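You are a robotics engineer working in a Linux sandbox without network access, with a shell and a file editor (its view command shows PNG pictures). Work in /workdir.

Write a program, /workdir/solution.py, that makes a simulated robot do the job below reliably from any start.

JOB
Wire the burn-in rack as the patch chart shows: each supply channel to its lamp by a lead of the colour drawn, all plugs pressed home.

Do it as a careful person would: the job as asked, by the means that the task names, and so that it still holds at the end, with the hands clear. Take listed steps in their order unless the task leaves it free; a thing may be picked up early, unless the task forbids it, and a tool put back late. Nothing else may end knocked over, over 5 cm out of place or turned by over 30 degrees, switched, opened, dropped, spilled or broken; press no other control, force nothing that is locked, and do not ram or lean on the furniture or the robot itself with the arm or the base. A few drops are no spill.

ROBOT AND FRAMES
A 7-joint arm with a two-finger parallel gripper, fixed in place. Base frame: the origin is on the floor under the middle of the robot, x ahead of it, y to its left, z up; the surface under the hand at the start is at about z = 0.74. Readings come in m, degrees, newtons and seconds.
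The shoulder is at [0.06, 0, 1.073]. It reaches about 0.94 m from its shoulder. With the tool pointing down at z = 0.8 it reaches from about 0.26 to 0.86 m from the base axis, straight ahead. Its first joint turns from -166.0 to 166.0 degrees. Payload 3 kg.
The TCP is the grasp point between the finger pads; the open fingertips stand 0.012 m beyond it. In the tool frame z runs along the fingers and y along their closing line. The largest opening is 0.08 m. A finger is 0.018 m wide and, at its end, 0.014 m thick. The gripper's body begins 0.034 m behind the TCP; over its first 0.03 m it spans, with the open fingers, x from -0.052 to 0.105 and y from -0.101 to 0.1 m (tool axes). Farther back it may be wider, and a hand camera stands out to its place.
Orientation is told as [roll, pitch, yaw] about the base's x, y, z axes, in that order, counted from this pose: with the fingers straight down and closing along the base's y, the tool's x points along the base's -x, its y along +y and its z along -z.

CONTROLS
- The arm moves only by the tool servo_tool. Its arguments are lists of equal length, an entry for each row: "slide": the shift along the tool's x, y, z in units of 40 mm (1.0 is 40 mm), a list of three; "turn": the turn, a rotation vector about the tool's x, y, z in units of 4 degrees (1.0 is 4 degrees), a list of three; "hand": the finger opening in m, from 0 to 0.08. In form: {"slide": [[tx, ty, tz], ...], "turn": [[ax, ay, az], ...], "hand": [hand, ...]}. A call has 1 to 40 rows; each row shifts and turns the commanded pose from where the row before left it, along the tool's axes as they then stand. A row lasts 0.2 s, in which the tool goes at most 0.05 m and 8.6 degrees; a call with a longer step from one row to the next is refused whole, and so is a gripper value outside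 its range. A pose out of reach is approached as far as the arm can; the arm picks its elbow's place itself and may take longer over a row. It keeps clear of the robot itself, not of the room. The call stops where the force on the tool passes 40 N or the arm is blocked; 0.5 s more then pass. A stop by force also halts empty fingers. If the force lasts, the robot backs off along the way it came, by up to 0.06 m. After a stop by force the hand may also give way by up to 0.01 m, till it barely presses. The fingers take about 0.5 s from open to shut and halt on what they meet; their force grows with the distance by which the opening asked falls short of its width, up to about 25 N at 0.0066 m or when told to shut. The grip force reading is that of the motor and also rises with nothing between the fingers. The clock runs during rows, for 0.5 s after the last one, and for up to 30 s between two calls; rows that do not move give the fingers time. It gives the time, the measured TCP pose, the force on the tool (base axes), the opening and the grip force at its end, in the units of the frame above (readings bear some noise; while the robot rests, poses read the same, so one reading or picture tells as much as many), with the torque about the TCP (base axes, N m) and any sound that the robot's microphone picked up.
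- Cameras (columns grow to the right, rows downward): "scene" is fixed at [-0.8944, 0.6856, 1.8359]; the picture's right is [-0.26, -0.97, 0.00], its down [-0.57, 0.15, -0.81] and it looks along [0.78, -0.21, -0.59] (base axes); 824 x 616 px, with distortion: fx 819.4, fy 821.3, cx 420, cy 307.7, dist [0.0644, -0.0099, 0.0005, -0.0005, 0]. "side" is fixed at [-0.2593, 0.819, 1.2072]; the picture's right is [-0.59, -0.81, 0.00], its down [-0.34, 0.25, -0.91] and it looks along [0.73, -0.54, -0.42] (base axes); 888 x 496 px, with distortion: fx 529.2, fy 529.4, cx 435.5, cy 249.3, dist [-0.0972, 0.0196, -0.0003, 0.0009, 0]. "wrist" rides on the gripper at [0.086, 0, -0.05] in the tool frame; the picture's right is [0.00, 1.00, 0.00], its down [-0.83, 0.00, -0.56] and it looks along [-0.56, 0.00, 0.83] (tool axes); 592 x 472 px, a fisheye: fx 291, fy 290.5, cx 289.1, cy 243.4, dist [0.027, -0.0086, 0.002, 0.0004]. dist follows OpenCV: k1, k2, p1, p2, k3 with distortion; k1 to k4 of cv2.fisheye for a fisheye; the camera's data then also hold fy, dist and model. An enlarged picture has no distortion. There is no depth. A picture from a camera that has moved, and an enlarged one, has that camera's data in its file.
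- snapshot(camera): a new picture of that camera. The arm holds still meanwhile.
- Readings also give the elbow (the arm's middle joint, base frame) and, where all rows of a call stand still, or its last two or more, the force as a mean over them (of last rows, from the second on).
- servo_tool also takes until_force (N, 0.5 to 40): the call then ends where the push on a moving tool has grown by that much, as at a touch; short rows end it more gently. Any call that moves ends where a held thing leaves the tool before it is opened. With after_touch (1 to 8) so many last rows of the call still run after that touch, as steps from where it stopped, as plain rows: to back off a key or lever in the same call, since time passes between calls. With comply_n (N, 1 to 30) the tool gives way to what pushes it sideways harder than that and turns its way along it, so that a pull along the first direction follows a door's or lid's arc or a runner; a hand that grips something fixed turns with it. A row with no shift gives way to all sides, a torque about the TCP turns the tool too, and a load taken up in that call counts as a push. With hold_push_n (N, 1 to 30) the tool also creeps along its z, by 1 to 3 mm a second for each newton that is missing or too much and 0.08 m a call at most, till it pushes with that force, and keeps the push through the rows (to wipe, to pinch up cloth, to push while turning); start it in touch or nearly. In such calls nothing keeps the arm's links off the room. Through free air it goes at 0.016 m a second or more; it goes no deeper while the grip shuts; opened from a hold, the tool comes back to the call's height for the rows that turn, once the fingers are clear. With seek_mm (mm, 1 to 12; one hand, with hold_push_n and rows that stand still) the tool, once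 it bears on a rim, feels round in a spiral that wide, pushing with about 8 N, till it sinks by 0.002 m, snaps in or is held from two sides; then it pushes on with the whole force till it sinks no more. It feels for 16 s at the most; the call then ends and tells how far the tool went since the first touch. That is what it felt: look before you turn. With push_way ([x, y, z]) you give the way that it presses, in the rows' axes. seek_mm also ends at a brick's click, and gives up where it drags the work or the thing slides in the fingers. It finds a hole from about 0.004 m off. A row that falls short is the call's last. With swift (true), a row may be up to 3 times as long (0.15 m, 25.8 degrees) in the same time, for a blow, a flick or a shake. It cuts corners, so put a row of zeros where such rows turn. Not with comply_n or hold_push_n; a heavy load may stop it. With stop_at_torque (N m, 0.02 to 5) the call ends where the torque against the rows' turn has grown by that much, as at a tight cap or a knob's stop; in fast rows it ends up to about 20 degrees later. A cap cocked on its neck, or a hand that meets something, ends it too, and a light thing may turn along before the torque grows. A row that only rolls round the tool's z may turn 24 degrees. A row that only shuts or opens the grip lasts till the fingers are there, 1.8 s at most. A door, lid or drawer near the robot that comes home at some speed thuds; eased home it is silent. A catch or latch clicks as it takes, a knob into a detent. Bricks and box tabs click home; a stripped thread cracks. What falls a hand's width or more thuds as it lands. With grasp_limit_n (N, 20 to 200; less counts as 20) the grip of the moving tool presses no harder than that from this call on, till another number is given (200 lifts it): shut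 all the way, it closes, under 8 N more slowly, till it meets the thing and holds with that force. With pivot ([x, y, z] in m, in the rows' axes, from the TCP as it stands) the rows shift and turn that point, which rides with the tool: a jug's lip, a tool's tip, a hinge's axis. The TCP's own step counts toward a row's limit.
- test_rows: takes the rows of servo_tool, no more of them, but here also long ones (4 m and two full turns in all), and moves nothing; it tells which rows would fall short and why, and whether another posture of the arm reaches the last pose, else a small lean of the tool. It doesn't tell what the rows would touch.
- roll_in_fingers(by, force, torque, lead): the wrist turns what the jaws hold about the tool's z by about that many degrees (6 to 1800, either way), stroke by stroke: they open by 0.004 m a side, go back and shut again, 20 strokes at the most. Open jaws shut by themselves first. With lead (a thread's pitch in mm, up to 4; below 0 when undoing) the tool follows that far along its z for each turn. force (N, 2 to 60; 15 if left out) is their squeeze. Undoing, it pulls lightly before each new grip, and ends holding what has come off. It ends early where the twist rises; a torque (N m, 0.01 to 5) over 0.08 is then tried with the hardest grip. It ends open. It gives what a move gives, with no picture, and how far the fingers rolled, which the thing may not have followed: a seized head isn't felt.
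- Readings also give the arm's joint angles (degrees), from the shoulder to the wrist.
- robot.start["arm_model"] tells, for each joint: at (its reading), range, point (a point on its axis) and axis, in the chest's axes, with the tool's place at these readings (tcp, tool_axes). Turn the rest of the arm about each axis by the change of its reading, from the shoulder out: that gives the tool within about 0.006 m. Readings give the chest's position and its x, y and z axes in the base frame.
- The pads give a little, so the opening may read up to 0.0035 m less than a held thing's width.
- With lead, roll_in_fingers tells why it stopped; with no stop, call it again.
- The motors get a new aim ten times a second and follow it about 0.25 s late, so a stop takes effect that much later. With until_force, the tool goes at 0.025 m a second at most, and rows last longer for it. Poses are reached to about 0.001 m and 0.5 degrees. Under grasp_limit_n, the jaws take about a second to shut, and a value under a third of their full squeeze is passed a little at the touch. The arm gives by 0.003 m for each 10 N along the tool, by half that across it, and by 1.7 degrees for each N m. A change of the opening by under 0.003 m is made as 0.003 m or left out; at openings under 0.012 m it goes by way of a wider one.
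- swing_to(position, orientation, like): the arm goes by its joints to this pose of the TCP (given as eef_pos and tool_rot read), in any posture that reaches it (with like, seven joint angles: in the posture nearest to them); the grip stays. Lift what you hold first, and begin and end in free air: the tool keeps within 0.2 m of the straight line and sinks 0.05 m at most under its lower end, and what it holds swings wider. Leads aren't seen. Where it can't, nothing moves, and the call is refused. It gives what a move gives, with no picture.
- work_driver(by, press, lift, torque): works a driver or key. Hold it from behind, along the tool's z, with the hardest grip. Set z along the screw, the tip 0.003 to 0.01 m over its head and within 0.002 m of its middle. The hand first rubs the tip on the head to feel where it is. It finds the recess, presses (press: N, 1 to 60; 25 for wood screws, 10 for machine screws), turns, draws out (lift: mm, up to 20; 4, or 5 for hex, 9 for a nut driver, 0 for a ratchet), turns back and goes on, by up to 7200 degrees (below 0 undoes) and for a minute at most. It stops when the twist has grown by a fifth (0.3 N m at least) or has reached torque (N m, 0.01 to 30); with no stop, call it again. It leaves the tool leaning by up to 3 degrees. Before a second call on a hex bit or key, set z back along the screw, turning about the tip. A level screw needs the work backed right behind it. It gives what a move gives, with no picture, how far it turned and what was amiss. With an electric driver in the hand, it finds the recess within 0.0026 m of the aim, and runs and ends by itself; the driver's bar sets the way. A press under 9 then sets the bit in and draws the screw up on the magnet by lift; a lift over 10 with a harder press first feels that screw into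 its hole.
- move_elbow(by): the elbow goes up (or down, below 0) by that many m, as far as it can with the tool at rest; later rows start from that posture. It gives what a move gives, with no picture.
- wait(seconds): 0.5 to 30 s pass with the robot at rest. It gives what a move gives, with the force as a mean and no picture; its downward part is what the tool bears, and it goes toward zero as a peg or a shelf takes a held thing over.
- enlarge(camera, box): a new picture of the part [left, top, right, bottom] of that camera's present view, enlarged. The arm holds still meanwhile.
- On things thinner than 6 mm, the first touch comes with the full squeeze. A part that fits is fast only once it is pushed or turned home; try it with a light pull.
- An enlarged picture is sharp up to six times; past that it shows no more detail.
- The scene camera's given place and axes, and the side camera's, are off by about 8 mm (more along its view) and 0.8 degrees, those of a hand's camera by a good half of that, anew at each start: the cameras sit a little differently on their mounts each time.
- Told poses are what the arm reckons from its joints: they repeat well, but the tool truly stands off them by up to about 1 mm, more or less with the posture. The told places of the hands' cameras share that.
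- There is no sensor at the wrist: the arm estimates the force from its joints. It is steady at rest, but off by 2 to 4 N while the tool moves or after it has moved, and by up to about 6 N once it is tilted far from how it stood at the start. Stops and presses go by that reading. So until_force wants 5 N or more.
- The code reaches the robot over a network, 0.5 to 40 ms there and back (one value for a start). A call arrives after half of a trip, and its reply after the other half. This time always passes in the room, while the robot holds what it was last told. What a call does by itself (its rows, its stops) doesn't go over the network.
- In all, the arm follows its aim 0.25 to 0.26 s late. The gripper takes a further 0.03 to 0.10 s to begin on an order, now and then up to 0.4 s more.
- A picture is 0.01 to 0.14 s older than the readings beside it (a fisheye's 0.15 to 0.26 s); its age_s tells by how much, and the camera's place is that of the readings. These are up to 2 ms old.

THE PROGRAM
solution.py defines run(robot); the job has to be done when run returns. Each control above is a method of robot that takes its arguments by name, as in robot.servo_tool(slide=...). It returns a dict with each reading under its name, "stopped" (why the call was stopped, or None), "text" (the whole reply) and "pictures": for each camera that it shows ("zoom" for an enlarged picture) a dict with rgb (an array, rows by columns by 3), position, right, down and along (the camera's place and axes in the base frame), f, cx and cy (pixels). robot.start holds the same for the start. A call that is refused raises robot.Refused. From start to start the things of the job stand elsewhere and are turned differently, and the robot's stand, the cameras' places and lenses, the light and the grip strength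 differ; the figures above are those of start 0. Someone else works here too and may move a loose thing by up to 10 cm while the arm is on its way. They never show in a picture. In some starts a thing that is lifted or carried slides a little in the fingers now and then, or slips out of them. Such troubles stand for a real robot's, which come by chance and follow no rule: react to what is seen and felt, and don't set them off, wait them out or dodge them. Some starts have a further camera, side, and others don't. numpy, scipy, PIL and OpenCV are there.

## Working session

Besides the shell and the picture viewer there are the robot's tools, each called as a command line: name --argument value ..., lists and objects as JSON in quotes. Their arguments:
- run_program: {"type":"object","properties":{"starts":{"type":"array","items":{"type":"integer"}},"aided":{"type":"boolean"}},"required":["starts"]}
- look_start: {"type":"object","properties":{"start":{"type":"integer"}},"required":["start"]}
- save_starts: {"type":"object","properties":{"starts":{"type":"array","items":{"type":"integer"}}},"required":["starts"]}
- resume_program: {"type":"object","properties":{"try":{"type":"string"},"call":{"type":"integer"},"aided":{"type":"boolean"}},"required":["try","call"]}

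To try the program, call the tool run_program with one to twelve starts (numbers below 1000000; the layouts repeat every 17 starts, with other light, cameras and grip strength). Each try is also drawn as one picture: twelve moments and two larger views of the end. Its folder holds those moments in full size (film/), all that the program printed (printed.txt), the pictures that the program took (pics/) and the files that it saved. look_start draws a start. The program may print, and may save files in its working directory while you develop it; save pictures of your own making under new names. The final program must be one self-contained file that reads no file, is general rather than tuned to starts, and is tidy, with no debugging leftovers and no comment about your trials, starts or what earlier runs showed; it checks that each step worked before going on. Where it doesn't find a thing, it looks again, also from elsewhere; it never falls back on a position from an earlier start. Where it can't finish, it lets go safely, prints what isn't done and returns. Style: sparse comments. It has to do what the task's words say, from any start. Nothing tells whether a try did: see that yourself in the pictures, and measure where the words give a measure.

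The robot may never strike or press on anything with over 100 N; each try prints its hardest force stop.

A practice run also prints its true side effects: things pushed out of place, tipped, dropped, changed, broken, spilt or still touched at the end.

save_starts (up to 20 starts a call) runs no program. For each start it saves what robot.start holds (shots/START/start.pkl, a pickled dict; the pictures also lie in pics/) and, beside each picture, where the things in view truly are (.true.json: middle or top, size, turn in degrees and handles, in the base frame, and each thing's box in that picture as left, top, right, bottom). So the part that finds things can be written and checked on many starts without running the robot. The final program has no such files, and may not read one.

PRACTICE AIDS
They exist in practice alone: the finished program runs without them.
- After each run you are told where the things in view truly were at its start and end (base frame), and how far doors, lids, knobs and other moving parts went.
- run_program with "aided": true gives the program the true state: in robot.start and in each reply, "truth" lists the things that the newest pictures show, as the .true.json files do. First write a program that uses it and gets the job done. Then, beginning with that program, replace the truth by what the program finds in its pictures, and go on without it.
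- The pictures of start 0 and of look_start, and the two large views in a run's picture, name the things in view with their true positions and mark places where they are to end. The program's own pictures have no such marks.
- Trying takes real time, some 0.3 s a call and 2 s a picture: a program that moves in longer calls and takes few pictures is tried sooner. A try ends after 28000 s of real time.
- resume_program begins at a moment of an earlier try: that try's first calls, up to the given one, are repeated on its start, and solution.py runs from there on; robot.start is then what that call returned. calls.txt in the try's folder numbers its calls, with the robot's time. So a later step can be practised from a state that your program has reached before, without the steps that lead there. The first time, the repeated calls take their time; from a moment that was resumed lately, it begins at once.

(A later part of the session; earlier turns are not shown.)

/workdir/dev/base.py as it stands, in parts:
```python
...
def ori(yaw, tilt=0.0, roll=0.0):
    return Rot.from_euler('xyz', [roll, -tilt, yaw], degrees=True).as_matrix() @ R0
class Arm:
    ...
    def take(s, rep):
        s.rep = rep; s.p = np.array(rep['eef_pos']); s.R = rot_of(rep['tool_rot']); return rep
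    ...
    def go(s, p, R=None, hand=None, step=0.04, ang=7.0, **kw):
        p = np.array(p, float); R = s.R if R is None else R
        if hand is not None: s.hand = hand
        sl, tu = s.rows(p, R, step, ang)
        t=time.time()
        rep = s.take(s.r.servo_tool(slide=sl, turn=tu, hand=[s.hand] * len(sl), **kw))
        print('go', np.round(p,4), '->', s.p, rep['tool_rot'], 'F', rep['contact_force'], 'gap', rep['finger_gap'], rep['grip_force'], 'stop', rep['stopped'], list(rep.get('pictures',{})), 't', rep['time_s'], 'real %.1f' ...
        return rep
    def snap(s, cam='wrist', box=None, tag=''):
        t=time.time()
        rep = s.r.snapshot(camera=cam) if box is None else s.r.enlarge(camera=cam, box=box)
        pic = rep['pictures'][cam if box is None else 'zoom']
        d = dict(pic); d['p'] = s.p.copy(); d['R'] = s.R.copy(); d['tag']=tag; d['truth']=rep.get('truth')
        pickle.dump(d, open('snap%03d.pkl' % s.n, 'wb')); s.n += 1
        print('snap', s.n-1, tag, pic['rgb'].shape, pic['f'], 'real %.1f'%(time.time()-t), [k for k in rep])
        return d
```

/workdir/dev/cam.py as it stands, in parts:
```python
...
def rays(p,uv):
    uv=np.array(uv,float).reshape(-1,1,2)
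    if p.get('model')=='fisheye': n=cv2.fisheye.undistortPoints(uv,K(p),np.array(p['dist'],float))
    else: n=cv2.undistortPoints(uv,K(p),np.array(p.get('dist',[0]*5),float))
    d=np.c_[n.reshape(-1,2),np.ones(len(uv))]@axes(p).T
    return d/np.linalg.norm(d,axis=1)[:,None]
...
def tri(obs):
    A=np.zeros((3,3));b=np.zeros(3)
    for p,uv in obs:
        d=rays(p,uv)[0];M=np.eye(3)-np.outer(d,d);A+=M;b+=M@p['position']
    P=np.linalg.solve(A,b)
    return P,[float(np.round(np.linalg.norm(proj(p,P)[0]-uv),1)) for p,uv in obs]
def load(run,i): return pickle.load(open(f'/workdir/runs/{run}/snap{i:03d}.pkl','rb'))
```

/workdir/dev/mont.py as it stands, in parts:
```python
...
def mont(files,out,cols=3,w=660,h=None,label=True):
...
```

View /workdir/view/a.png

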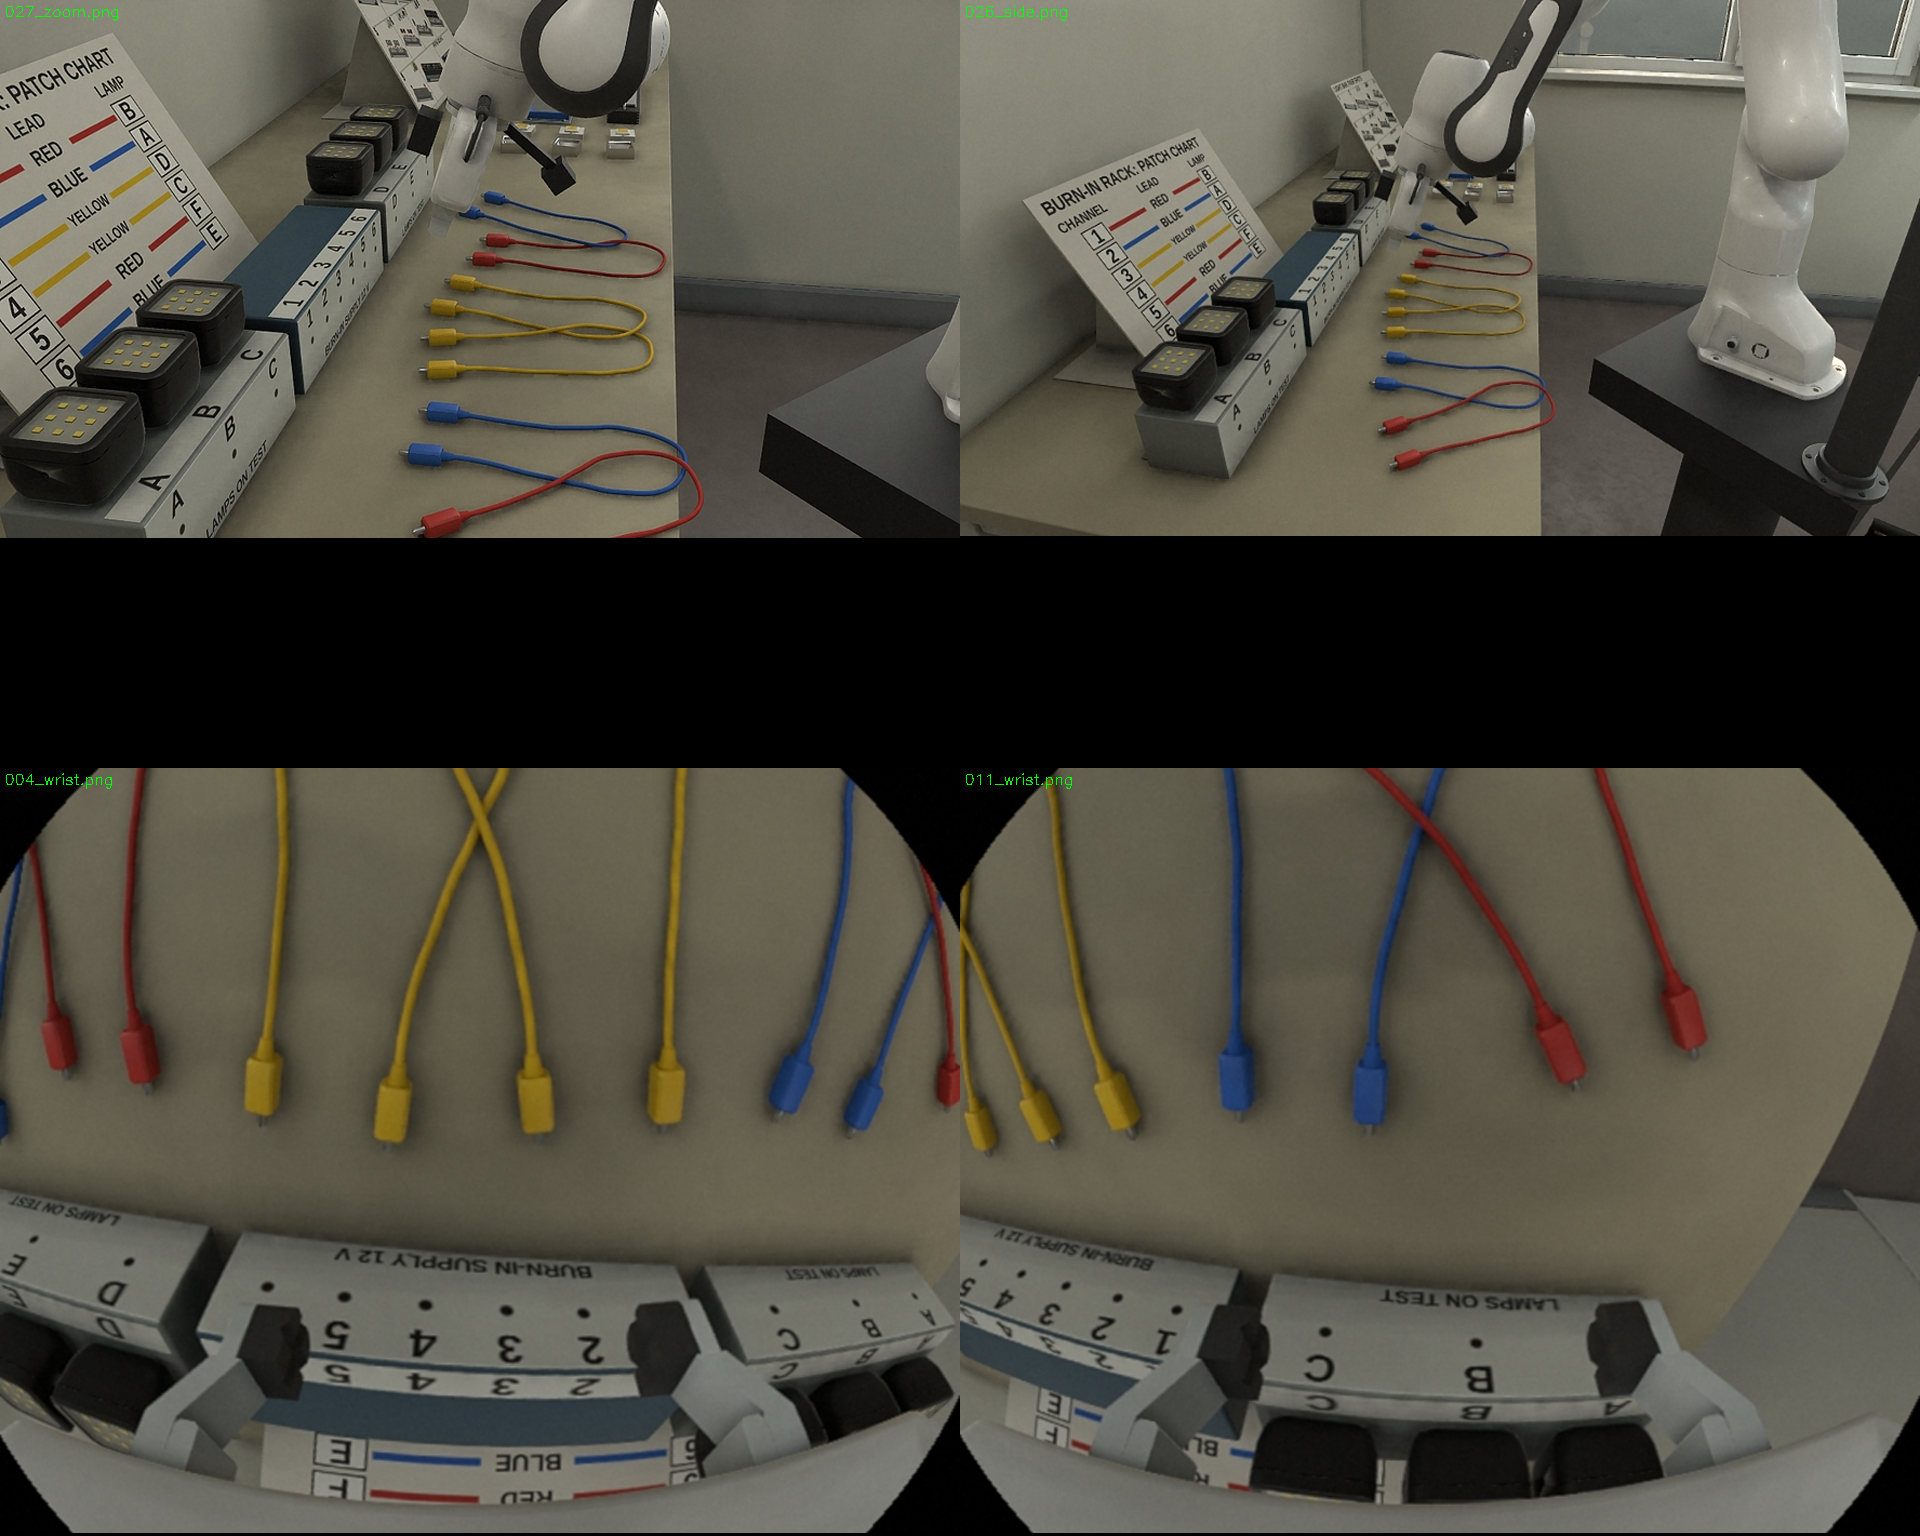

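```bash
cd /workdir/dev; cat > m2.py <<'EOF'
from cam import *
S=[load('002_start0',i) for i in range(16)]
O={'6':[(1,(164.5,319.5)),(2,(149.9,312.6)),(3,(15.4,443.1)),(8,(467.3,306.9)),(7,(450.5,315.0))],
'5':[(0,(227.6,256.6)),(1,(211.9,325.6)),(2,(202.2,317.7)),(3,(121.8,446.7)),(8,(501.0,305.3))],
'4':[(0,(265.8,260.3)),(1,(261.9,330.6)),(2,(258,321.5)),(3,(223.6,450.2)),(5,(20.7,303.7)),(8,(528.5,303.5))],
'3':[(0,(304.2,263.8)),(2,(313.2,323.5)),(3,(321.5,453.6)),(5,(48.8,309.4))],
'2':[(0,(341,267)),(1,(359.4,335.8)),(2,(365.3,323.6)),(3,(415.4,456.8)),(5,(81.6,315.7))],
'1':[(0,(375.9,269.9)),(2,(410.9,322.4)),(3,(505.7,460.1)),(5,(119.9,321.6)),(4,(133.2,334))],
'C':[(0,(440.1,274.2)),(1,(477.1,333.6)),(2,(487.1,317.6)),(5,(217.6,331.8)),(4,(224.9,347.4)),(6,(151.4,472.7))],
'B':[(1,(527.5,329.5)),(5,(317.5,335.6)),(4,(318,354.4)),(6,(330.7,477.1))],
'D':[(1,(79.2,304.1)),(2,(57.9,299.3)),(8,(367.4,307.9)),(7,(357.8,314.3)),(9,(419.7,428.5))],
'E':[(1,(20.3,290.4)),(8,(243,302.8)),(7,(249.5,307.8)),(9,(199.3,417.5))],
'F':[(8,(122.4,291)),(7,(144,295.9))]}
Ps={}
for k,o in O.items():
    P,e=tri([(S[i],np.array(uv)) for i,uv in o]);Ps[k]=P;print(k,P,e)
d=Ps['1']-Ps['6'];d[2]=0;d/=np.linalg.norm(d);n=np.array([d[1],-d[0],0]);c=(Ps['1']+Ps['6'])/2
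print(np.degrees(np.arctan2(n[1],n[0])))
for k,P in Ps.items(): print(k,np.round([(P-c)@d*1000,(P-c)@n*1000,P[2]*1000-740],1))
# face extents
def onplane(p,uv,P0,nn):
    r=rays(p,uv)[0]; return p['position']+r*((P0-p['position'])@nn)/(r@nn)
def loc(P): return np.round([(P-c)@d*1000,(P-c)@n*1000,P[2]*1000-740],1)
for nm,uv in dict(bl=(150,287),br=(416,307),top=(280,368),topl=(123,351)).items(): print(nm,loc(onplane(S[1],uv,c,n)))
for nm,uv in dict(bl=(193,313),br=(433,329),top=(280,387)).items(): print(nm,loc(onplane(S[4],uv,Ps['B'],n)))
print('plugs',[loc(np.array(x)) for x in [(0.148,0.552,0.747),(0.205,0.532,.747),(0.282,0.497,.747),(0.325,0.453,.747),(0.386,0.415,.747),(0.491,0.344,.747),(0.603,0.193,.747)]])
print('robot',loc(np.array([0.06,0,1.073])))
s=S[11]
for nm,uv in dict(edge1=(537,300),edge2=(537,480)).items(): print(nm,loc(onplane(s,uv,np.array([0,0,.74]),np.array([0,0,1.]))))
EOF
python3 m2.py; cd ..; python3 -c "
import cv2
a=cv2.imread('runs/002_start0/pics/030_zoom.png'); b=cv2.imread('runs/002_start0/pics/027_zoom.png')[50:260,340:600]
import numpy as np
cv2.imwrite('view/a.png',np.hstack([cv2.resize(a,(840,840),interpolation=cv2.INTER_CUBIC),cv2.resize(b,None,fx=4,fy=4,interpolation=cv2.INTER_CUBIC)]))"
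```

```text
6 [0.6025 0.3703 0.781 ] [0.9, 2.4, 4.1, 1.0, 3.9]
5 [0.5733 0.4002 0.781 ] [0.8, 0.4, 1.6, 2.5, 1.4]
4 [0.5434 0.4298 0.7814] [1.2, 0.9, 1.2, 1.1, 3.0, 2.2]
3 [0.513 0.459 0.782] [1.4, 0.8, 1.4, 2.3]
2 [0.4834 0.4883 0.7814] [1.3, 1.3, 1.1, 1.1, 3.0]
1 [0.4538 0.5185 0.7811] [1.6, 1.1, 1.4, 2.7, 0.6]
C [0.3902 0.5816 0.7804] [2.2, 1.6, 1.3, 2.6, 0.4, 6.0]
B [0.3296 0.641  0.7807] [2.1, 1.5, 0.4, 3.8]
D [0.6664 0.3071 0.7815] [1.0, 2.6, 0.6, 3.6, 0.5]
E [0.7261 0.2469 0.7822] [1.8, 0.4, 2.9, 0.6]
F [0.78   0.1852 0.7857] [0.2, 0.2]
45.10200049222656
6 [-105.   -0.   41.]
5 [-63.1   0.6  41. ]
4 [-21.1   0.4  41.4]
3 [21.1 -0.3 42. ]
2 [62.7 -0.6 41.4]
1 [105.   -0.   41.1]
C [194.6  -0.2  40.4]
B [279.4  -0.9  40.7]
D [-194.8    0.3   41.5]
E [-279.6   -0.2   42.2]
F [-361.3   -5.9   45.7]
bl [-131.9    0.     6.1]
br [131.6  -0.    1.3]
top [-5.6  0.  75.5]
topl [-129.     0.    80.5]
bl [156.9  -0.9   4.9]
br [413.9  -0.9   5.6]
top [245.4  -0.9  76. ]
plugs [array([ 345.2, -192.1,    7. ]), array([ 290.7, -166.1,    7. ]), array([ 211.5, -136.5,    7. ]), array([ 150. , -137.3,    7. ]), array([  79.9, -121.2,    7. ]), array([-44.5, -97.4,   7. ]), array([-230.5, -125.3,    7. ])]
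robot [  17.9 -645.3  333. ]
edge1 [   2.1 -343.9    0. ]
edge2 [ 400.1 -337.8    0. ]
```

View /workdir/view/a.png

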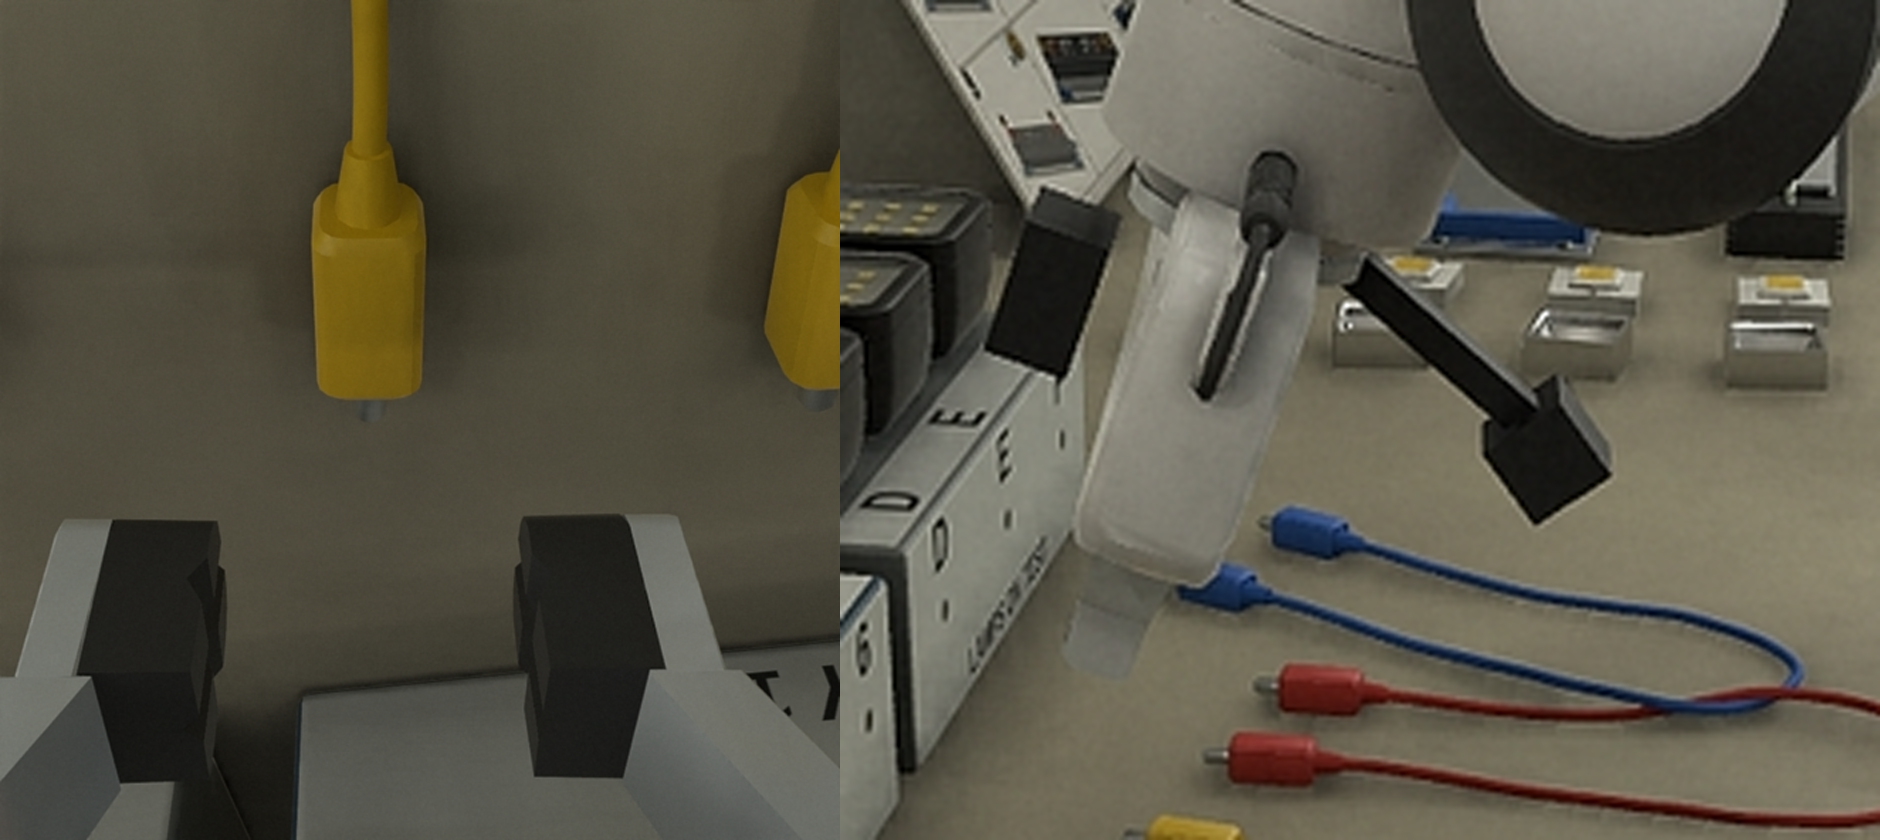

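```bash
cd /workdir && cat > dev/e2.py <<'EOF'
def run(robot):
    a = Arm(robot)
    T = [x for x in robot.start['truth'] if 'plug' in x['name']]
    P = np.array([x['centre'] for x in T])
    yaw = 45
    n = np.array([np.cos(np.radians(yaw)), np.sin(np.radians(yaw)), 0]); t = np.array([-n[1], n[0], 0])
    c = P.mean(0) - 0.06*t; c[2]=0
    a.go(c + [0,0,1.06], ori(yaw,15)); a.snap(tag='high')
    a.go(c + [0,0,1.02], ori(yaw,45)); a.snap(tag='chart'); a.snap(box=[148,118,444,354],tag='chartzoom')
    for s_,d,z,dy,ti,ro in [(0,0,.90,0,10,0),(0.2,0.02,.86,30,15,0),(0.3,0.04,.84,0,15,0),(0.2,0.02,.87,-35,15,0),(0,0.04,.84,0,15,0),(0,-0.02,.90,0,45,0),(-0.2,0.02,.87,35,15,0),(-0.3,0.04,.84,0,15,0),(-0.2,0.02,.87,-30,15,0),(0,0,.92,0,15,25),(0,0,.92,0,15,-25)]:
        a.go(c + t*s_ + n*d+ [0,0,z], ori(yaw+dy,ti,ro)); a.snap(tag='cal')
    tgt = c + [0,0,0.86]; R = ori(yaw,15)
    for i in range(4): a.go(tgt,R)
    for i in range(2):
        rep=a.take(robot.servo_tool(slide=[[0,0,0]]*2,turn=[[0,0,0]]*2,hand=[0.08]*2)); print('zero',a.p,rep['tool_rot'])
    for ax in range(3):
      for sg in (1,1,1,-1,-1,-1):
        p0=a.p.copy(); v=[0,0,0]; v[ax]=sg*0.0005/0.04
        rep=a.take(robot.servo_tool(slide=[v],turn=[[0,0,0]],hand=[0.08])); print('half mm',ax,sg,np.round(a.R.T@(a.p-p0)*1000,2),rep['tool_rot'],rep['contact_force'])
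    for h in (0.03,0.014,0.0):
        a.go(a.p,a.R,hand=h); a.snap(tag='fingers%g'%h); a.snap(box=[220,300,360,420],tag='fz')
    a.go(c + [0,0,1.0], ori(yaw,0),hand=0.08)
EOF
sed -i "s/, \[k for k in rep\])/)/" dev/base.py
cat dev/base.py dev/e2.py > solution.py
```

```text
(no output)
```

run_program --starts '[0,1,14,16]' --aided true

```text
start 0: the program ran to its end; ended at 47 s after 61 calls; force stops 0; side effects: none; picture: runs/003_start0/film.png
truly, at the start (base frame, m): red patch lead middle [0.155, 0.42, 0.745]; red plug middle [0.148, 0.552, 0.747], turned -9.0 degrees; red plug middle [0.205, 0.532, 0.747], turned -9.0 degrees; blue patch lead middle [0.214, 0.389, 0.743]; blue plug middle [0.282, 0.497, 0.747], turned -44.0 degrees; blue plug middle [0.325, 0.453, 0.747], turned -46.0 degrees; yellow patch lead middle [0.349, 0.291, 0.744]; yellow plug middle [0.386, 0.415, 0.747], turned -31.0 degrees; yellow plug middle [0.438, 0.381, 0.747], turned -30.0 degrees; yellow patch lead middle [0.412, 0.244, 0.744]; yellow plug middle [0.491, 0.344, 0.747], turned -50.0 degrees; yellow plug middle [0.528, 0.295, 0.747], turned -54.0 degrees; red patch lead middle [0.5, 0.126, 0.744]; red plug middle [0.567, 0.238, 0.747], turned -44.0 degrees; red plug middle [0.603, 0.193, 0.747], turned -46.0 degrees; blue patch lead middle [0.598, 0.093, 0.744]
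truly, at the end (base frame, m): red patch lead middle [0.155, 0.42, 0.745]; red plug middle [0.148, 0.552, 0.747], turned -9.0 degrees; red plug middle [0.205, 0.532, 0.747], turned -9.0 degrees; blue patch lead middle [0.214, 0.389, 0.743]; blue plug middle [0.282, 0.497, 0.747], turned -44.0 degrees; blue plug middle [0.325, 0.453, 0.747], turned -46.0 degrees; yellow patch lead middle [0.349, 0.291, 0.744]; yellow plug middle [0.386, 0.415, 0.747], turned -31.0 degrees; yellow plug middle [0.438, 0.381, 0.747], turned -30.0 degrees; yellow patch lead middle [0.412, 0.244, 0.744]; yellow plug middle [0.491, 0.344, 0.747], turned -50.0 degrees; yellow plug middle [0.528, 0.295, 0.747], turned -54.0 degrees; red patch lead middle [0.5, 0.126, 0.744]; red plug middle [0.567, 0.238, 0.747], turned -44.0 degrees; red plug middle [0.603, 0.193, 0.747], turned -46.0 degrees; blue patch lead middle [0.598, 0.093, 0.744]
3476 0.86  ] -> [0.4396 0.3472 0.8603] [-0.1, -14.8, 44.9] F [0.2, -1.5, 1.5] gap 0.08 0.0 stop None [] t 26.7 real 0.5
go [0.4397 0.3476 0.86  ] -> [0.4397 0.3481 0.8592] [-0.1, -14.8, 44.9] F [-0.4, -1.4, 1.6] gap 0.08 0.1 stop None [] t 27.5 real 0.5
go [0.4397 0.3476 0.86  ] -> [0.4403 0.3469 0.8605] [0.2, -15.2, 45.4] F [0.1, -2.1, 0.2] gap 0.08 0.1 stop None [] t 28.2 real 0.4
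zero [0.4402 0.3469 0.8605] [0.2, -15.2, 45.3]
zero [0.4402 0.3469 0.8605] [0.2, -15.2, 45.3]
half mm 0 1 [0. 0. 0.] [0.2, -15.2, 45.3] [0.2, -2.3, 0.2]
half mm 0 1 [0.76 1.06 0.94] [0.2, -15.2, 45.3] [0.1, -2.2, 1.1]
half mm 0 1 [ 0.8  -0.84 -0.32] [0.2, -15.2, 45.3] [-0.1, -1.4, 1.4]
half mm 0 -1 [0. 0. 0.] [0.2, -15.2, 45.3] [-0.2, -1.2, 1.2]
half mm 0 -1 [-1.24  0.92 -0.49] [0.2, -15.2, 45.3] [-0.5, -1.7, 0.8]
half mm 0 -1 [-0.16 -1.13 -0.06] [0.2, -15.2, 45.3] [-0.6, -0.6, 1.1]
half mm 1 1 [0.29 0.85 0.03] [0.2, -15.2, 45.3] [-0.3, -0.5, 1.4]
half mm 1 1 [-0.79  0.42  0.32] [0.2, -15.2, 45.3] [-0.8, -1.5, 1.3]
half mm 1 1 [ 0.31  0.92 -0.18] [0.2, -15.2, 45.3] [-0.4, -1.2, 1.0]
half mm 1 -1 [-0.21 -0.71 -0.26] [0.2, -15.2, 45.3] [-0.3, -1.8, 1.0]
half mm 1 -1 [-0.07 -0.07  0.02] [0.2, -15.2, 45.3] [-0.3, -1.7, 1.0]
half mm 1 -1 [ 0.38 -1.62 -0.  ] [0.2, -15.2, 45.3] [0.6, -2.0, 1.2]
half mm 2 1 [-0.01 -0.01  1.04] [0.2, -15.2, 45.3] [1.0, -2.3, 1.6]
half mm 2 1 [ 0.07  0.07 -0.02] [0.2, -15.2, 45.3] [1.3, -2.2, 1.5]
half mm 2 1 [-0.3   0.63  1.33] [0.2, -15.2, 45.3] [1.2, -1.6, 1.4]
half mm 2 -1 [-0.5  -0.14 -1.31] [0.1, -15.2, 45.3] [0.6, -1.2, 1.4]
half mm 2 -1 [-0.04  0.07  0.12] [0.2, -15.2, 45.3] [0.7, -1.4, 1.5]
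half mm 2 -1 [ 0.79 -0.77 -1.15] [0.2, -15.2, 45.3] [0.1, -1.1, 1.0]
go [0.4404 0.3466 0.8605] -> [0.4404 0.3467 0.8605] [0.2, -15.2, 45.3] F [0.2, -1.0, 1.1] gap 0.0296 0.0 stop None [] t 44.1 real 0.5
snap 14 fingers0.03 (472, 592, 3) 291.0 real 2.2
snap 15 fz (592, 592, 3) 1064.3 real 1.4
go [0.4404 0.3467 0.8605] -> [0.4404 0.3467 0.8605] [0.2, -15.2, 45.3] F [0.3, -1.1, 1.2] gap 0.0136 0.1 stop None [] t 45.1 real 0.7
snap 16 fingers0.014 (472, 592, 3) 291.0 real 1.8
snap 17 fz (592, 592, 3) 1064.3 real 1.5
go [0.4404 0.3467 0.8605] -> [0.4404 0.3467 0.8605] [0.2, -15.2, 45.3] F [0.2, -1.3, 0.9] gap 0.0 20.1 stop None [] t 46.1 real 0.5
snap 18 fingers0 (472, 592, 3) 291.0 real 2.0
snap 19 fz (592, 592, 3) 1064.3 real 1.7
go [0.4397 0.3476 1.    ] -> [0.4387 0.3483 0.9993] [-0.1, -0.2, 44.8] F [-0.2, -0.7, -0.4] gap 0.08 0.1 stop None [] t 47.5 real 0.9

start 1: the program ran to its end; ended at 47 s after 61 calls; force stops 0; side effects: none; picture: runs/003_start1/film.png
truly, at the start (base frame, m): red patch lead middle [0.266, 0.449, 0.744]; red plug middle [0.254, 0.578, 0.747], turned -8.0 degrees; red plug middle [0.314, 0.565, 0.747], turned -9.0 degrees; blue patch lead middle [0.264, 0.4, 0.745]; blue plug middle [0.325, 0.512, 0.747], turned -35.0 degrees; blue plug middle [0.371, 0.471, 0.747], turned -45.0 degrees; yellow patch lead middle [0.317, 0.322, 0.743]; yellow plug middle [0.433, 0.379, 0.747], turned -67.0 degrees; yellow plug middle [0.442, 0.321, 0.747], turned -80.0 degrees; yellow patch lead middle [0.427, 0.229, 0.765]; yellow plug middle [0.509, 0.312, 0.747], turned -18.0 degrees; yellow plug middle [0.548, 0.269, 0.747], turned 15.0 degrees; red patch lead middle [0.471, 0.141, 0.743]; red plug middle [0.577, 0.211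, 0.747], turned -67.0 degrees; red plug middle [0.598, 0.155, 0.747], turned -71.0 degrees; blue patch lead middle [0.607, 0.052, 0.743]
truly, at the end (base frame, m): red patch lead middle [0.266, 0.449, 0.744]; red plug middle [0.254, 0.578, 0.747], turned -8.0 degrees; red plug middle [0.314, 0.565, 0.747], turned -9.0 degrees; blue patch lead middle [0.264, 0.4, 0.745]; blue plug middle [0.325, 0.512, 0.747], turned -35.0 degrees; blue plug middle [0.371, 0.471, 0.747], turned -45.0 degrees; yellow patch lead middle [0.317, 0.322, 0.743]; yellow plug middle [0.433, 0.379, 0.747], turned -67.0 degrees; yellow plug middle [0.442, 0.321, 0.747], turned -80.0 degrees; yellow patch lead middle [0.427, 0.229, 0.765]; yellow plug middle [0.509, 0.312, 0.747], turned -18.0 degrees; yellow plug middle [0.548, 0.269, 0.747], turned 15.0 degrees; red patch lead middle [0.471, 0.141, 0.743]; red plug middle [0.577, 0.211, 0.747], turned -67.0 degrees; red plug middle [0.598, 0.155, 0.747], turned -71.0 degrees; blue patch lead middle [0.607, 0.052, 0.743]
 0.8
go [0.4795 0.3349 0.86  ] -> [0.4794 0.3345 0.8603] [-0.1, -15.0, 45.1] F [0.5, -0.1, 1.4] gap 0.08 0.0 stop None [] t 25.8 real 0.4
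go [0.4795 0.3349 0.86  ] -> [0.4799 0.3352 0.8595] [-0.1, -14.9, 45.1] F [0.8, -0.7, 1.4] gap 0.08 0.0 stop None [] t 26.5 real 0.4
go [0.4795 0.3349 0.86  ] -> [0.4796 0.3353 0.8605] [0.2, -15.1, 44.7] F [0.4, -0.4, 0.8] gap 0.08 0.1 stop None [] t 27.2 real 1.3
zero [0.4796 0.3351 0.8604] [0.2, -15.1, 44.7]
zero [0.4796 0.3351 0.8604] [0.2, -15.1, 44.7]
half mm 0 1 [ 0.8   0.42 -0.32] [0.2, -15.1, 44.7] [0.7, -0.3, 1.0]
half mm 0 1 [-0.11  0.    0.13] [0.2, -15.1, 44.7] [0.5, -0.4, 0.8]
half mm 0 1 [ 1.36 -0.71  0.15] [0.2, -15.1, 44.7] [0.6, -0.2, 0.8]
half mm 0 -1 [-0.16  0.   -0.06] [0.2, -15.1, 44.7] [0.3, -0.3, 0.8]
half mm 0 -1 [-0.89 -0.35  0.24] [0.2, -15.1, 44.7] [0.4, -0.4, 0.8]
half mm 0 -1 [-0.43  0.71  0.02] [0.2, -15.1, 44.7] [0.5, -0.4, 0.9]
half mm 1 1 [ 0.07 -0.07 -0.02] [0.2, -15.1, 44.7] [0.4, -0.3, 0.7]
half mm 1 1 [-0.58  1.35  0.27] [0.2, -15.1, 44.7] [0.5, 0.0, 0.6]
half mm 1 1 [ 0.07 -0.07 -0.02] [0.2, -15.1, 44.7] [0.6, -0.3, 0.8]
half mm 1 -1 [0. 0. 0.] [0.2, -15.1, 44.7] [0.5, 0.0, 0.7]
half mm 1 -1 [ 0.62 -0.99  0.14] [0.2, -15.1, 44.7] [0.5, 0.2, 0.5]
half mm 1 -1 [-0.14  0.    0.04] [0.2, -15.1, 44.7] [0.4, 0.2, 0.4]
half mm 2 1 [ 0.07  0.07 -0.02] [0.2, -15.1, 44.7] [0.4, 0.1, 0.3]
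half mm 2 1 [0. 0. 0.] [0.2, -15.1, 44.7] [0.5, 0.1, 0.3]
half mm 2 1 [-0.78 -0.28  1.45] [0.2, -15.1, 44.7] [0.3, 0.6, 1.3]
half mm 2 -1 [ 0.07 -0.07 -0.02] [0.2, -15.1, 44.7] [0.2, 0.7, 1.2]
half mm 2 -1 [-0.48  0.   -1.22] [0.2, -15.1, 44.7] [0.3, 0.5, 1.1]
half mm 2 -1 [ 0.61 -0.   -0.99] [0.2, -15.1, 44.7] [1.0, 0.4, 0.8]
go [0.4795 0.335  0.8606] -> [0.4794 0.3352 0.8608] [0.2, -15.1, 44.7] F [0.6, 0.2, 0.5] gap 0.0297 0.1 stop None [] t 43.2 real 1.8
snap 14 fingers0.03 (472, 592, 3) 291.0 real 1.9
snap 15 fz (592, 592, 3) 1064.3 real 1.5
go [0.4794 0.3352 0.8608] -> [0.4794 0.3352 0.8607] [0.2, -15.1, 44.7] F [0.6, 0.5, 0.7] gap 0.0136 0.0 stop None [] t 44.2 real 0.5
snap 16 fingers0.014 (472, 592, 3) 291.0 real 2.0
snap 17 fz (592, 592, 3) 1064.3 real 1.6
go [0.4794 0.3352 0.8607] -> [0.4794 0.3352 0.8607] [0.2, -15.1, 44.7] F [0.6, 0.4, 0.6] gap 0.0 23.5 stop None [] t 45.1 real 0.6
snap 18 fingers0 (472, 592, 3) 291.0 real 1.9
snap 19 fz (592, 592, 3) 1064.3 real 1.7
go [0.4795 0.3349 1.    ] -> [0.48   0.335  0.9997] [0.2, -0.1, 44.8] F [0.5, -0.3, 0.1] gap 0.0798 0.0 stop None [] t 46.5 real 1.0

start 14: the program ran to its end; ended at 48 s after 61 calls; force stops 0; side effects: none; picture: runs/003_start14/film.png
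truly, at the start (base frame, m): red patch lead middle [0.171, 0.661, 0.743]; red plug middle [0.229, 0.775, 0.747], turned -41.0 degrees; red plug middle [0.275, 0.734, 0.747], turned -41.0 degrees; blue patch lead middle [0.23, 0.541, 0.743]; blue plug middle [0.319, 0.633, 0.747], turned -58.0 degrees; blue plug middle [0.352, 0.58, 0.747], turned -58.0 degrees; yellow patch lead middle [0.4, 0.388, 0.743]; yellow plug middle [0.401, 0.516, 0.747], turned -14.0 degrees; yellow plug middle [0.461, 0.501, 0.747], turned -14.0 degrees; yellow patch lead middle [0.477, 0.304, 0.743]; yellow plug middle [0.499, 0.43, 0.747], turned -24.0 degrees; yellow plug middle [0.555, 0.405, 0.747], turned -24.0 degrees; red patch lead middle [0.566, 0.21, 0.743]; red plug middle [0.581, 0.314, 0.747], turned -43.0 degrees; red plug middle [0.657, 0.323, 0.747], turned -26.0 degrees; blue patch lead middle [0.601, 0.178, 0.745]
truly, at the end (base frame, m): red patch lead middle [0.171, 0.661, 0.743]; red plug middle [0.229, 0.775, 0.747], turned -41.0 degrees; red plug middle [0.275, 0.734, 0.747], turned -41.0 degrees; blue patch lead middle [0.23, 0.541, 0.743]; blue plug middle [0.319, 0.633, 0.747], turned -58.0 degrees; blue plug middle [0.352, 0.58, 0.747], turned -58.0 degrees; yellow patch lead middle [0.4, 0.388, 0.743]; yellow plug middle [0.401, 0.516, 0.747], turned -14.0 degrees; yellow plug middle [0.461, 0.501, 0.747], turned -14.0 degrees; yellow patch lead middle [0.477, 0.304, 0.743]; yellow plug middle [0.499, 0.43, 0.747], turned -24.0 degrees; yellow plug middle [0.555, 0.405, 0.747], turned -24.0 degrees; red patch lead middle [0.566, 0.21, 0.743]; red plug middle [0.581, 0.314, 0.747], turned -43.0 degrees; red plug middle [0.657, 0.323, 0.747], turned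 -26.0 degrees; blue patch lead middle [0.601, 0.178, 0.745]
4787 0.86  ] -> [0.4757 0.478  0.86  ] [-0.4, -15.2, 45.0] F [1.7, -1.1, -1.8] gap 0.08 0.1 stop None [] t 27.4 real 0.4
go [0.4753 0.4787 0.86  ] -> [0.4753 0.4783 0.8601] [0.4, -15.2, 44.8] F [2.5, 0.4, -2.2] gap 0.08 0.0 stop None [] t 28.2 real 0.5
go [0.4753 0.4787 0.86  ] -> [0.4754 0.4784 0.8602] [0.0, -14.8, 44.8] F [2.7, -0.8, -2.1] gap 0.08 0.2 stop None [] t 28.9 real 0.5
zero [0.4754 0.4783 0.8601] [0.0, -14.8, 44.8]
zero [0.4754 0.4783 0.8601] [0.0, -14.8, 44.8]
half mm 0 1 [-0.07 -0.07  0.02] [0.0, -14.8, 44.8] [2.7, -0.8, -2.2]
half mm 0 1 [1.01 0.78 0.77] [0.0, -14.8, 44.8] [2.7, -2.0, -1.7]
half mm 0 1 [ 0.81 -0.5  -0.52] [0.0, -14.8, 44.8] [1.7, -1.8, -1.1]
half mm 0 -1 [-0.61  0.64  0.16] [0.0, -14.8, 44.8] [0.8, -1.4, -0.5]
half mm 0 -1 [ 0.04 -0.35 -0.11] [0.0, -14.8, 44.8] [1.2, -1.2, -0.8]
half mm 0 -1 [-1.31 -0.14  0.04] [0.0, -14.8, 44.8] [1.8, -0.2, -0.4]
half mm 1 1 [-0.   -0.14  0.  ] [0.0, -14.8, 44.8] [1.7, -0.2, -0.5]
half mm 1 1 [-0.13  1.56  0.03] [0.0, -14.8, 44.8] [2.1, -0.4, -0.6]
half mm 1 1 [ 0.07 -0.07 -0.02] [0.0, -14.8, 44.8] [1.9, -0.4, -0.5]
half mm 1 -1 [0. 0. 0.] [0.0, -14.8, 44.8] [1.9, -0.3, -0.7]
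half mm 1 -1 [-0.02 -1.2   0.21] [0.1, -14.8, 44.8] [0.8, -1.7, -0.5]
half mm 1 -1 [ 0.    0.57 -0.  ] [0.0, -14.8, 44.8] [0.4, -1.6, -0.4]
half mm 2 1 [0. 0. 0.] [0.0, -14.8, 44.8] [0.3, -1.6, -0.4]
half mm 2 1 [-0.34 -0.78  1.23] [0.0, -14.8, 44.8] [0.3, -0.9, -0.6]
half mm 2 1 [-0.03  0.   -0.1 ] [0.0, -14.8, 44.8] [0.1, -0.8, -0.7]
half mm 2 -1 [0. 0. 0.] [0.0, -14.8, 44.8] [0.1, -0.9, -0.8]
half mm 2 -1 [0. 0. 0.] [0.0, -14.8, 44.8] [0.1, -0.9, -0.7]
half mm 2 -1 [-0.31  0.14 -1.16] [0.0, -14.8, 44.8] [-0.4, -0.1, -2.0]
go [0.4758 0.4793 0.8598] -> [0.4758 0.4793 0.8597] [0.0, -14.8, 44.8] F [-0.4, -0.1, -2.0] gap 0.0302 0.1 stop None [] t 44.7 real 0.7
snap 14 fingers0.03 (472, 592, 3) 291.0 real 2.6
snap 15 fz (592, 592, 3) 1064.3 real 1.5
go [0.4758 0.4793 0.8597] -> [0.4758 0.4793 0.8597] [0.0, -14.8, 44.8] F [-0.3, -0.1, -2.0] gap 0.0142 0.1 stop None [] t 45.7 real 0.5
snap 16 fingers0.014 (472, 592, 3) 291.0 real 2.0
snap 17 fz (592, 592, 3) 1064.3 real 1.6
go [0.4758 0.4793 0.8597] -> [0.4758 0.4793 0.8597] [0.0, -14.8, 44.8] F [-0.4, -0.1, -2.0] gap 0.0 25.6 stop None [] t 46.5 real 0.5
snap 18 fingers0 (472, 592, 3) 291.0 real 2.0
snap 19 fz (592, 592, 3) 1064.3 real 1.8
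go [0.4753 0.4787 1.    ] -> [0.474  0.4783 0.9997] [-0.1, -0.1, 45.1] F [-0.9, 0.1, -0.9] gap 0.08 0.0 stop None [] t 47.9 real 0.9

start 16: the program ran to its end; ended at 49 s after 61 calls; force stops 0; side effects: none; picture: runs/003_start16/film.png
truly, at the start (base frame, m): red patch lead middle [0.246, 0.55, 0.743]; red plug middle [0.292, 0.67, 0.747], turned -35.0 degrees; red plug middle [0.342, 0.634, 0.747], turned -35.0 degrees; blue patch lead middle [0.337, 0.452, 0.743]; blue plug middle [0.371, 0.576, 0.747], turned -29.0 degrees; blue plug middle [0.425, 0.545, 0.747], turned -29.0 degrees; yellow patch lead middle [0.348, 0.335, 0.743]; yellow plug middle [0.429, 0.433, 0.747], turned -54.0 degrees; yellow plug middle [0.466, 0.383, 0.747], turned -54.0 degrees; yellow patch lead middle [0.48, 0.256, 0.744]; yellow plug middle [0.53, 0.373, 0.747], turned -37.0 degrees; yellow plug middle [0.58, 0.336, 0.747], turned -37.0 degrees; red patch lead middle [0.535, 0.191, 0.744]; red plug middle [0.628, 0.279, 0.747], turned -61.0 degrees; red plug middle [0.658, 0.224, 0.747], turned -61.0 degrees; blue patch lead middle [0.704, 0.083, 0.743]
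truly, at the end (base frame, m): red patch lead middle [0.246, 0.55, 0.743]; red plug middle [0.292, 0.67, 0.747], turned -35.0 degrees; red plug middle [0.342, 0.634, 0.747], turned -35.0 degrees; blue patch lead middle [0.337, 0.452, 0.743]; blue plug middle [0.371, 0.576, 0.747], turned -29.0 degrees; blue plug middle [0.425, 0.545, 0.747], turned -29.0 degrees; yellow patch lead middle [0.348, 0.335, 0.743]; yellow plug middle [0.429, 0.433, 0.747], turned -54.0 degrees; yellow plug middle [0.466, 0.383, 0.747], turned -54.0 degrees; yellow patch lead middle [0.48, 0.256, 0.744]; yellow plug middle [0.53, 0.373, 0.747], turned -37.0 degrees; yellow plug middle [0.58, 0.336, 0.747], turned -37.0 degrees; red patch lead middle [0.535, 0.191, 0.744]; red plug middle [0.628, 0.279, 0.747], turned -61.0 degrees; red plug middle [0.658, 0.224, 0.747], turned -61.0 degrees; blue patch lead middle [0.704, 0.083, 0.743]
o [0.5145 0.4029 0.86  ] -> [0.5146 0.4025 0.8593] [-0.1, -15.0, 45.1] F [-0.6, 0.3, 0.6] gap 0.0799 0.1 stop None [] t 26.4 real 0.4
go [0.5145 0.4029 0.86  ] -> [0.5147 0.4026 0.8604] [-0.1, -15.0, 45.1] F [-0.8, -0.8, 1.3] gap 0.0799 0.0 stop None [] t 27.1 real 0.4
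go [0.5145 0.4029 0.86  ] -> [0.5144 0.4031 0.86  ] [0.3, -15.1, 44.9] F [-0.2, -0.8, 1.0] gap 0.0799 0.1 stop None [] t 27.8 real 1.3
zero [0.5143 0.4031 0.8598] [0.3, -15.1, 45.0]
zero [0.5143 0.4031 0.8598] [0.3, -15.1, 45.0]
half mm 0 1 [0. 0. 0.] [0.3, -15.1, 45.0] [-0.3, -0.5, 1.2]
half mm 0 1 [ 0.8   0.07 -0.01] [0.3, -15.1, 45.0] [-0.7, 0.2, 1.2]
half mm 0 1 [0.09 0.07 0.08] [0.3, -15.1, 45.0] [-0.6, 0.2, 1.3]
half mm 0 -1 [0. 0. 0.] [0.3, -15.1, 45.0] [-0.6, 0.2, 1.2]
half mm 0 -1 [0. 0. 0.] [0.3, -15.1, 45.0] [-0.6, 0.1, 1.2]
half mm 0 -1 [0. 0. 0.] [0.3, -15.1, 45.0] [-0.6, 0.1, 1.2]
half mm 1 1 [-0.9   0.57 -0.07] [0.3, -15.1, 44.9] [0.3, -0.8, 1.1]
half mm 1 1 [-0.09 -0.07 -0.08] [0.3, -15.1, 45.0] [0.3, -0.8, 1.0]
half mm 1 1 [0.1  0.71 0.39] [0.3, -15.1, 45.0] [-1.5, -0.3, 1.3]
half mm 1 -1 [ 0.07 -0.07 -0.02] [0.3, -15.1, 45.0] [-1.6, 0.0, 1.6]
half mm 1 -1 [ 0.16 -0.71  0.06] [0.4, -15.0, 45.0] [-0.7, -0.4, 1.2]
half mm 1 -1 [ 0.06 -0.14 -0.33] [0.3, -15.1, 45.0] [-1.7, -0.3, 1.0]
half mm 2 1 [-0.55 -0.35 -0.68] [0.3, -15.1, 45.0] [-1.5, -0.3, 0.9]
half mm 2 1 [ 0.64 -0.23  2.11] [0.4, -15.0, 44.9] [-0.7, 0.5, 0.9]
half mm 2 1 [-0.19  0.   -0.16] [0.3, -15.1, 45.0] [-0.7, 0.5, 1.0]
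half mm 2 -1 [ 0.07 -0.07 -0.02] [0.3, -15.1, 45.0] [-0.7, 0.5, 1.0]
half mm 2 -1 [-0.35  0.22 -1.04] [0.3, -15.1, 45.0] [-1.2, 1.1, -0.1]
half mm 2 -1 [0.09 0.07 0.08] [0.3, -15.1, 45.0] [-1.2, 1.1, -0.1]
go [0.5143 0.4032 0.8595] -> [0.5143 0.4032 0.8595] [0.3, -15.1, 45.0] F [-1.1, 1.1, -0.1] gap 0.0295 0.1 stop None [] t 45.6 real 0.8
snap 14 fingers0.03 (472, 592, 3) 291.0 real 1.6
snap 15 fz (592, 592, 3) 1064.3 real 1.1
go [0.5143 0.4032 0.8595] -> [0.5143 0.4032 0.8595] [0.3, -15.1, 45.0] F [-1.2, 1.1, -0.1] gap 0.0136 0.1 stop None [] t 46.7 real 0.6
snap 16 fingers0.014 (472, 592, 3) 291.0 real 1.9
snap 17 fz (592, 592, 3) 1064.3 real 1.5
go [0.5143 0.4032 0.8595] -> [0.5143 0.4032 0.8595] [0.3, -15.1, 45.0] F [-1.1, 1.1, 0.0] gap 0.0 27.4 stop None [] t 47.5 real 0.5
snap 18 fingers0 (472, 592, 3) 291.0 real 2.0
snap 19 fz (592, 592, 3) 1064.3 real 1.6
go [0.5145 0.4029 1.    ] -> [0.5141 0.4026 1.0004] [-0.1, -0.1, 45.2] F [-0.7, -0.1, -1.5] gap 0.0799 0.1 stop None [] t 49.0 real 0.9
```

```bash
cd /workdir; ls runs; tail -42 runs/*start0/printed.txt | tail -42 | cut -c1-200
```

```text
002_start0
003_start0
003_start1
003_start14
003_start16tail: option used in invalid context -- 4
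```

```bash
cd /workdir; python3 - <<'EOF'
import sys; sys.path.insert(0,'dev')
from cam import *; from mont import mont
ims=[load('003_start14',i)['rgb'][:,:,::-1] for i in (0,1,2,3,4,5,6,7,8,12,17,19)]
mont(ims,'view/a.png',4,480)
EOF
```

```text
(no output)
```

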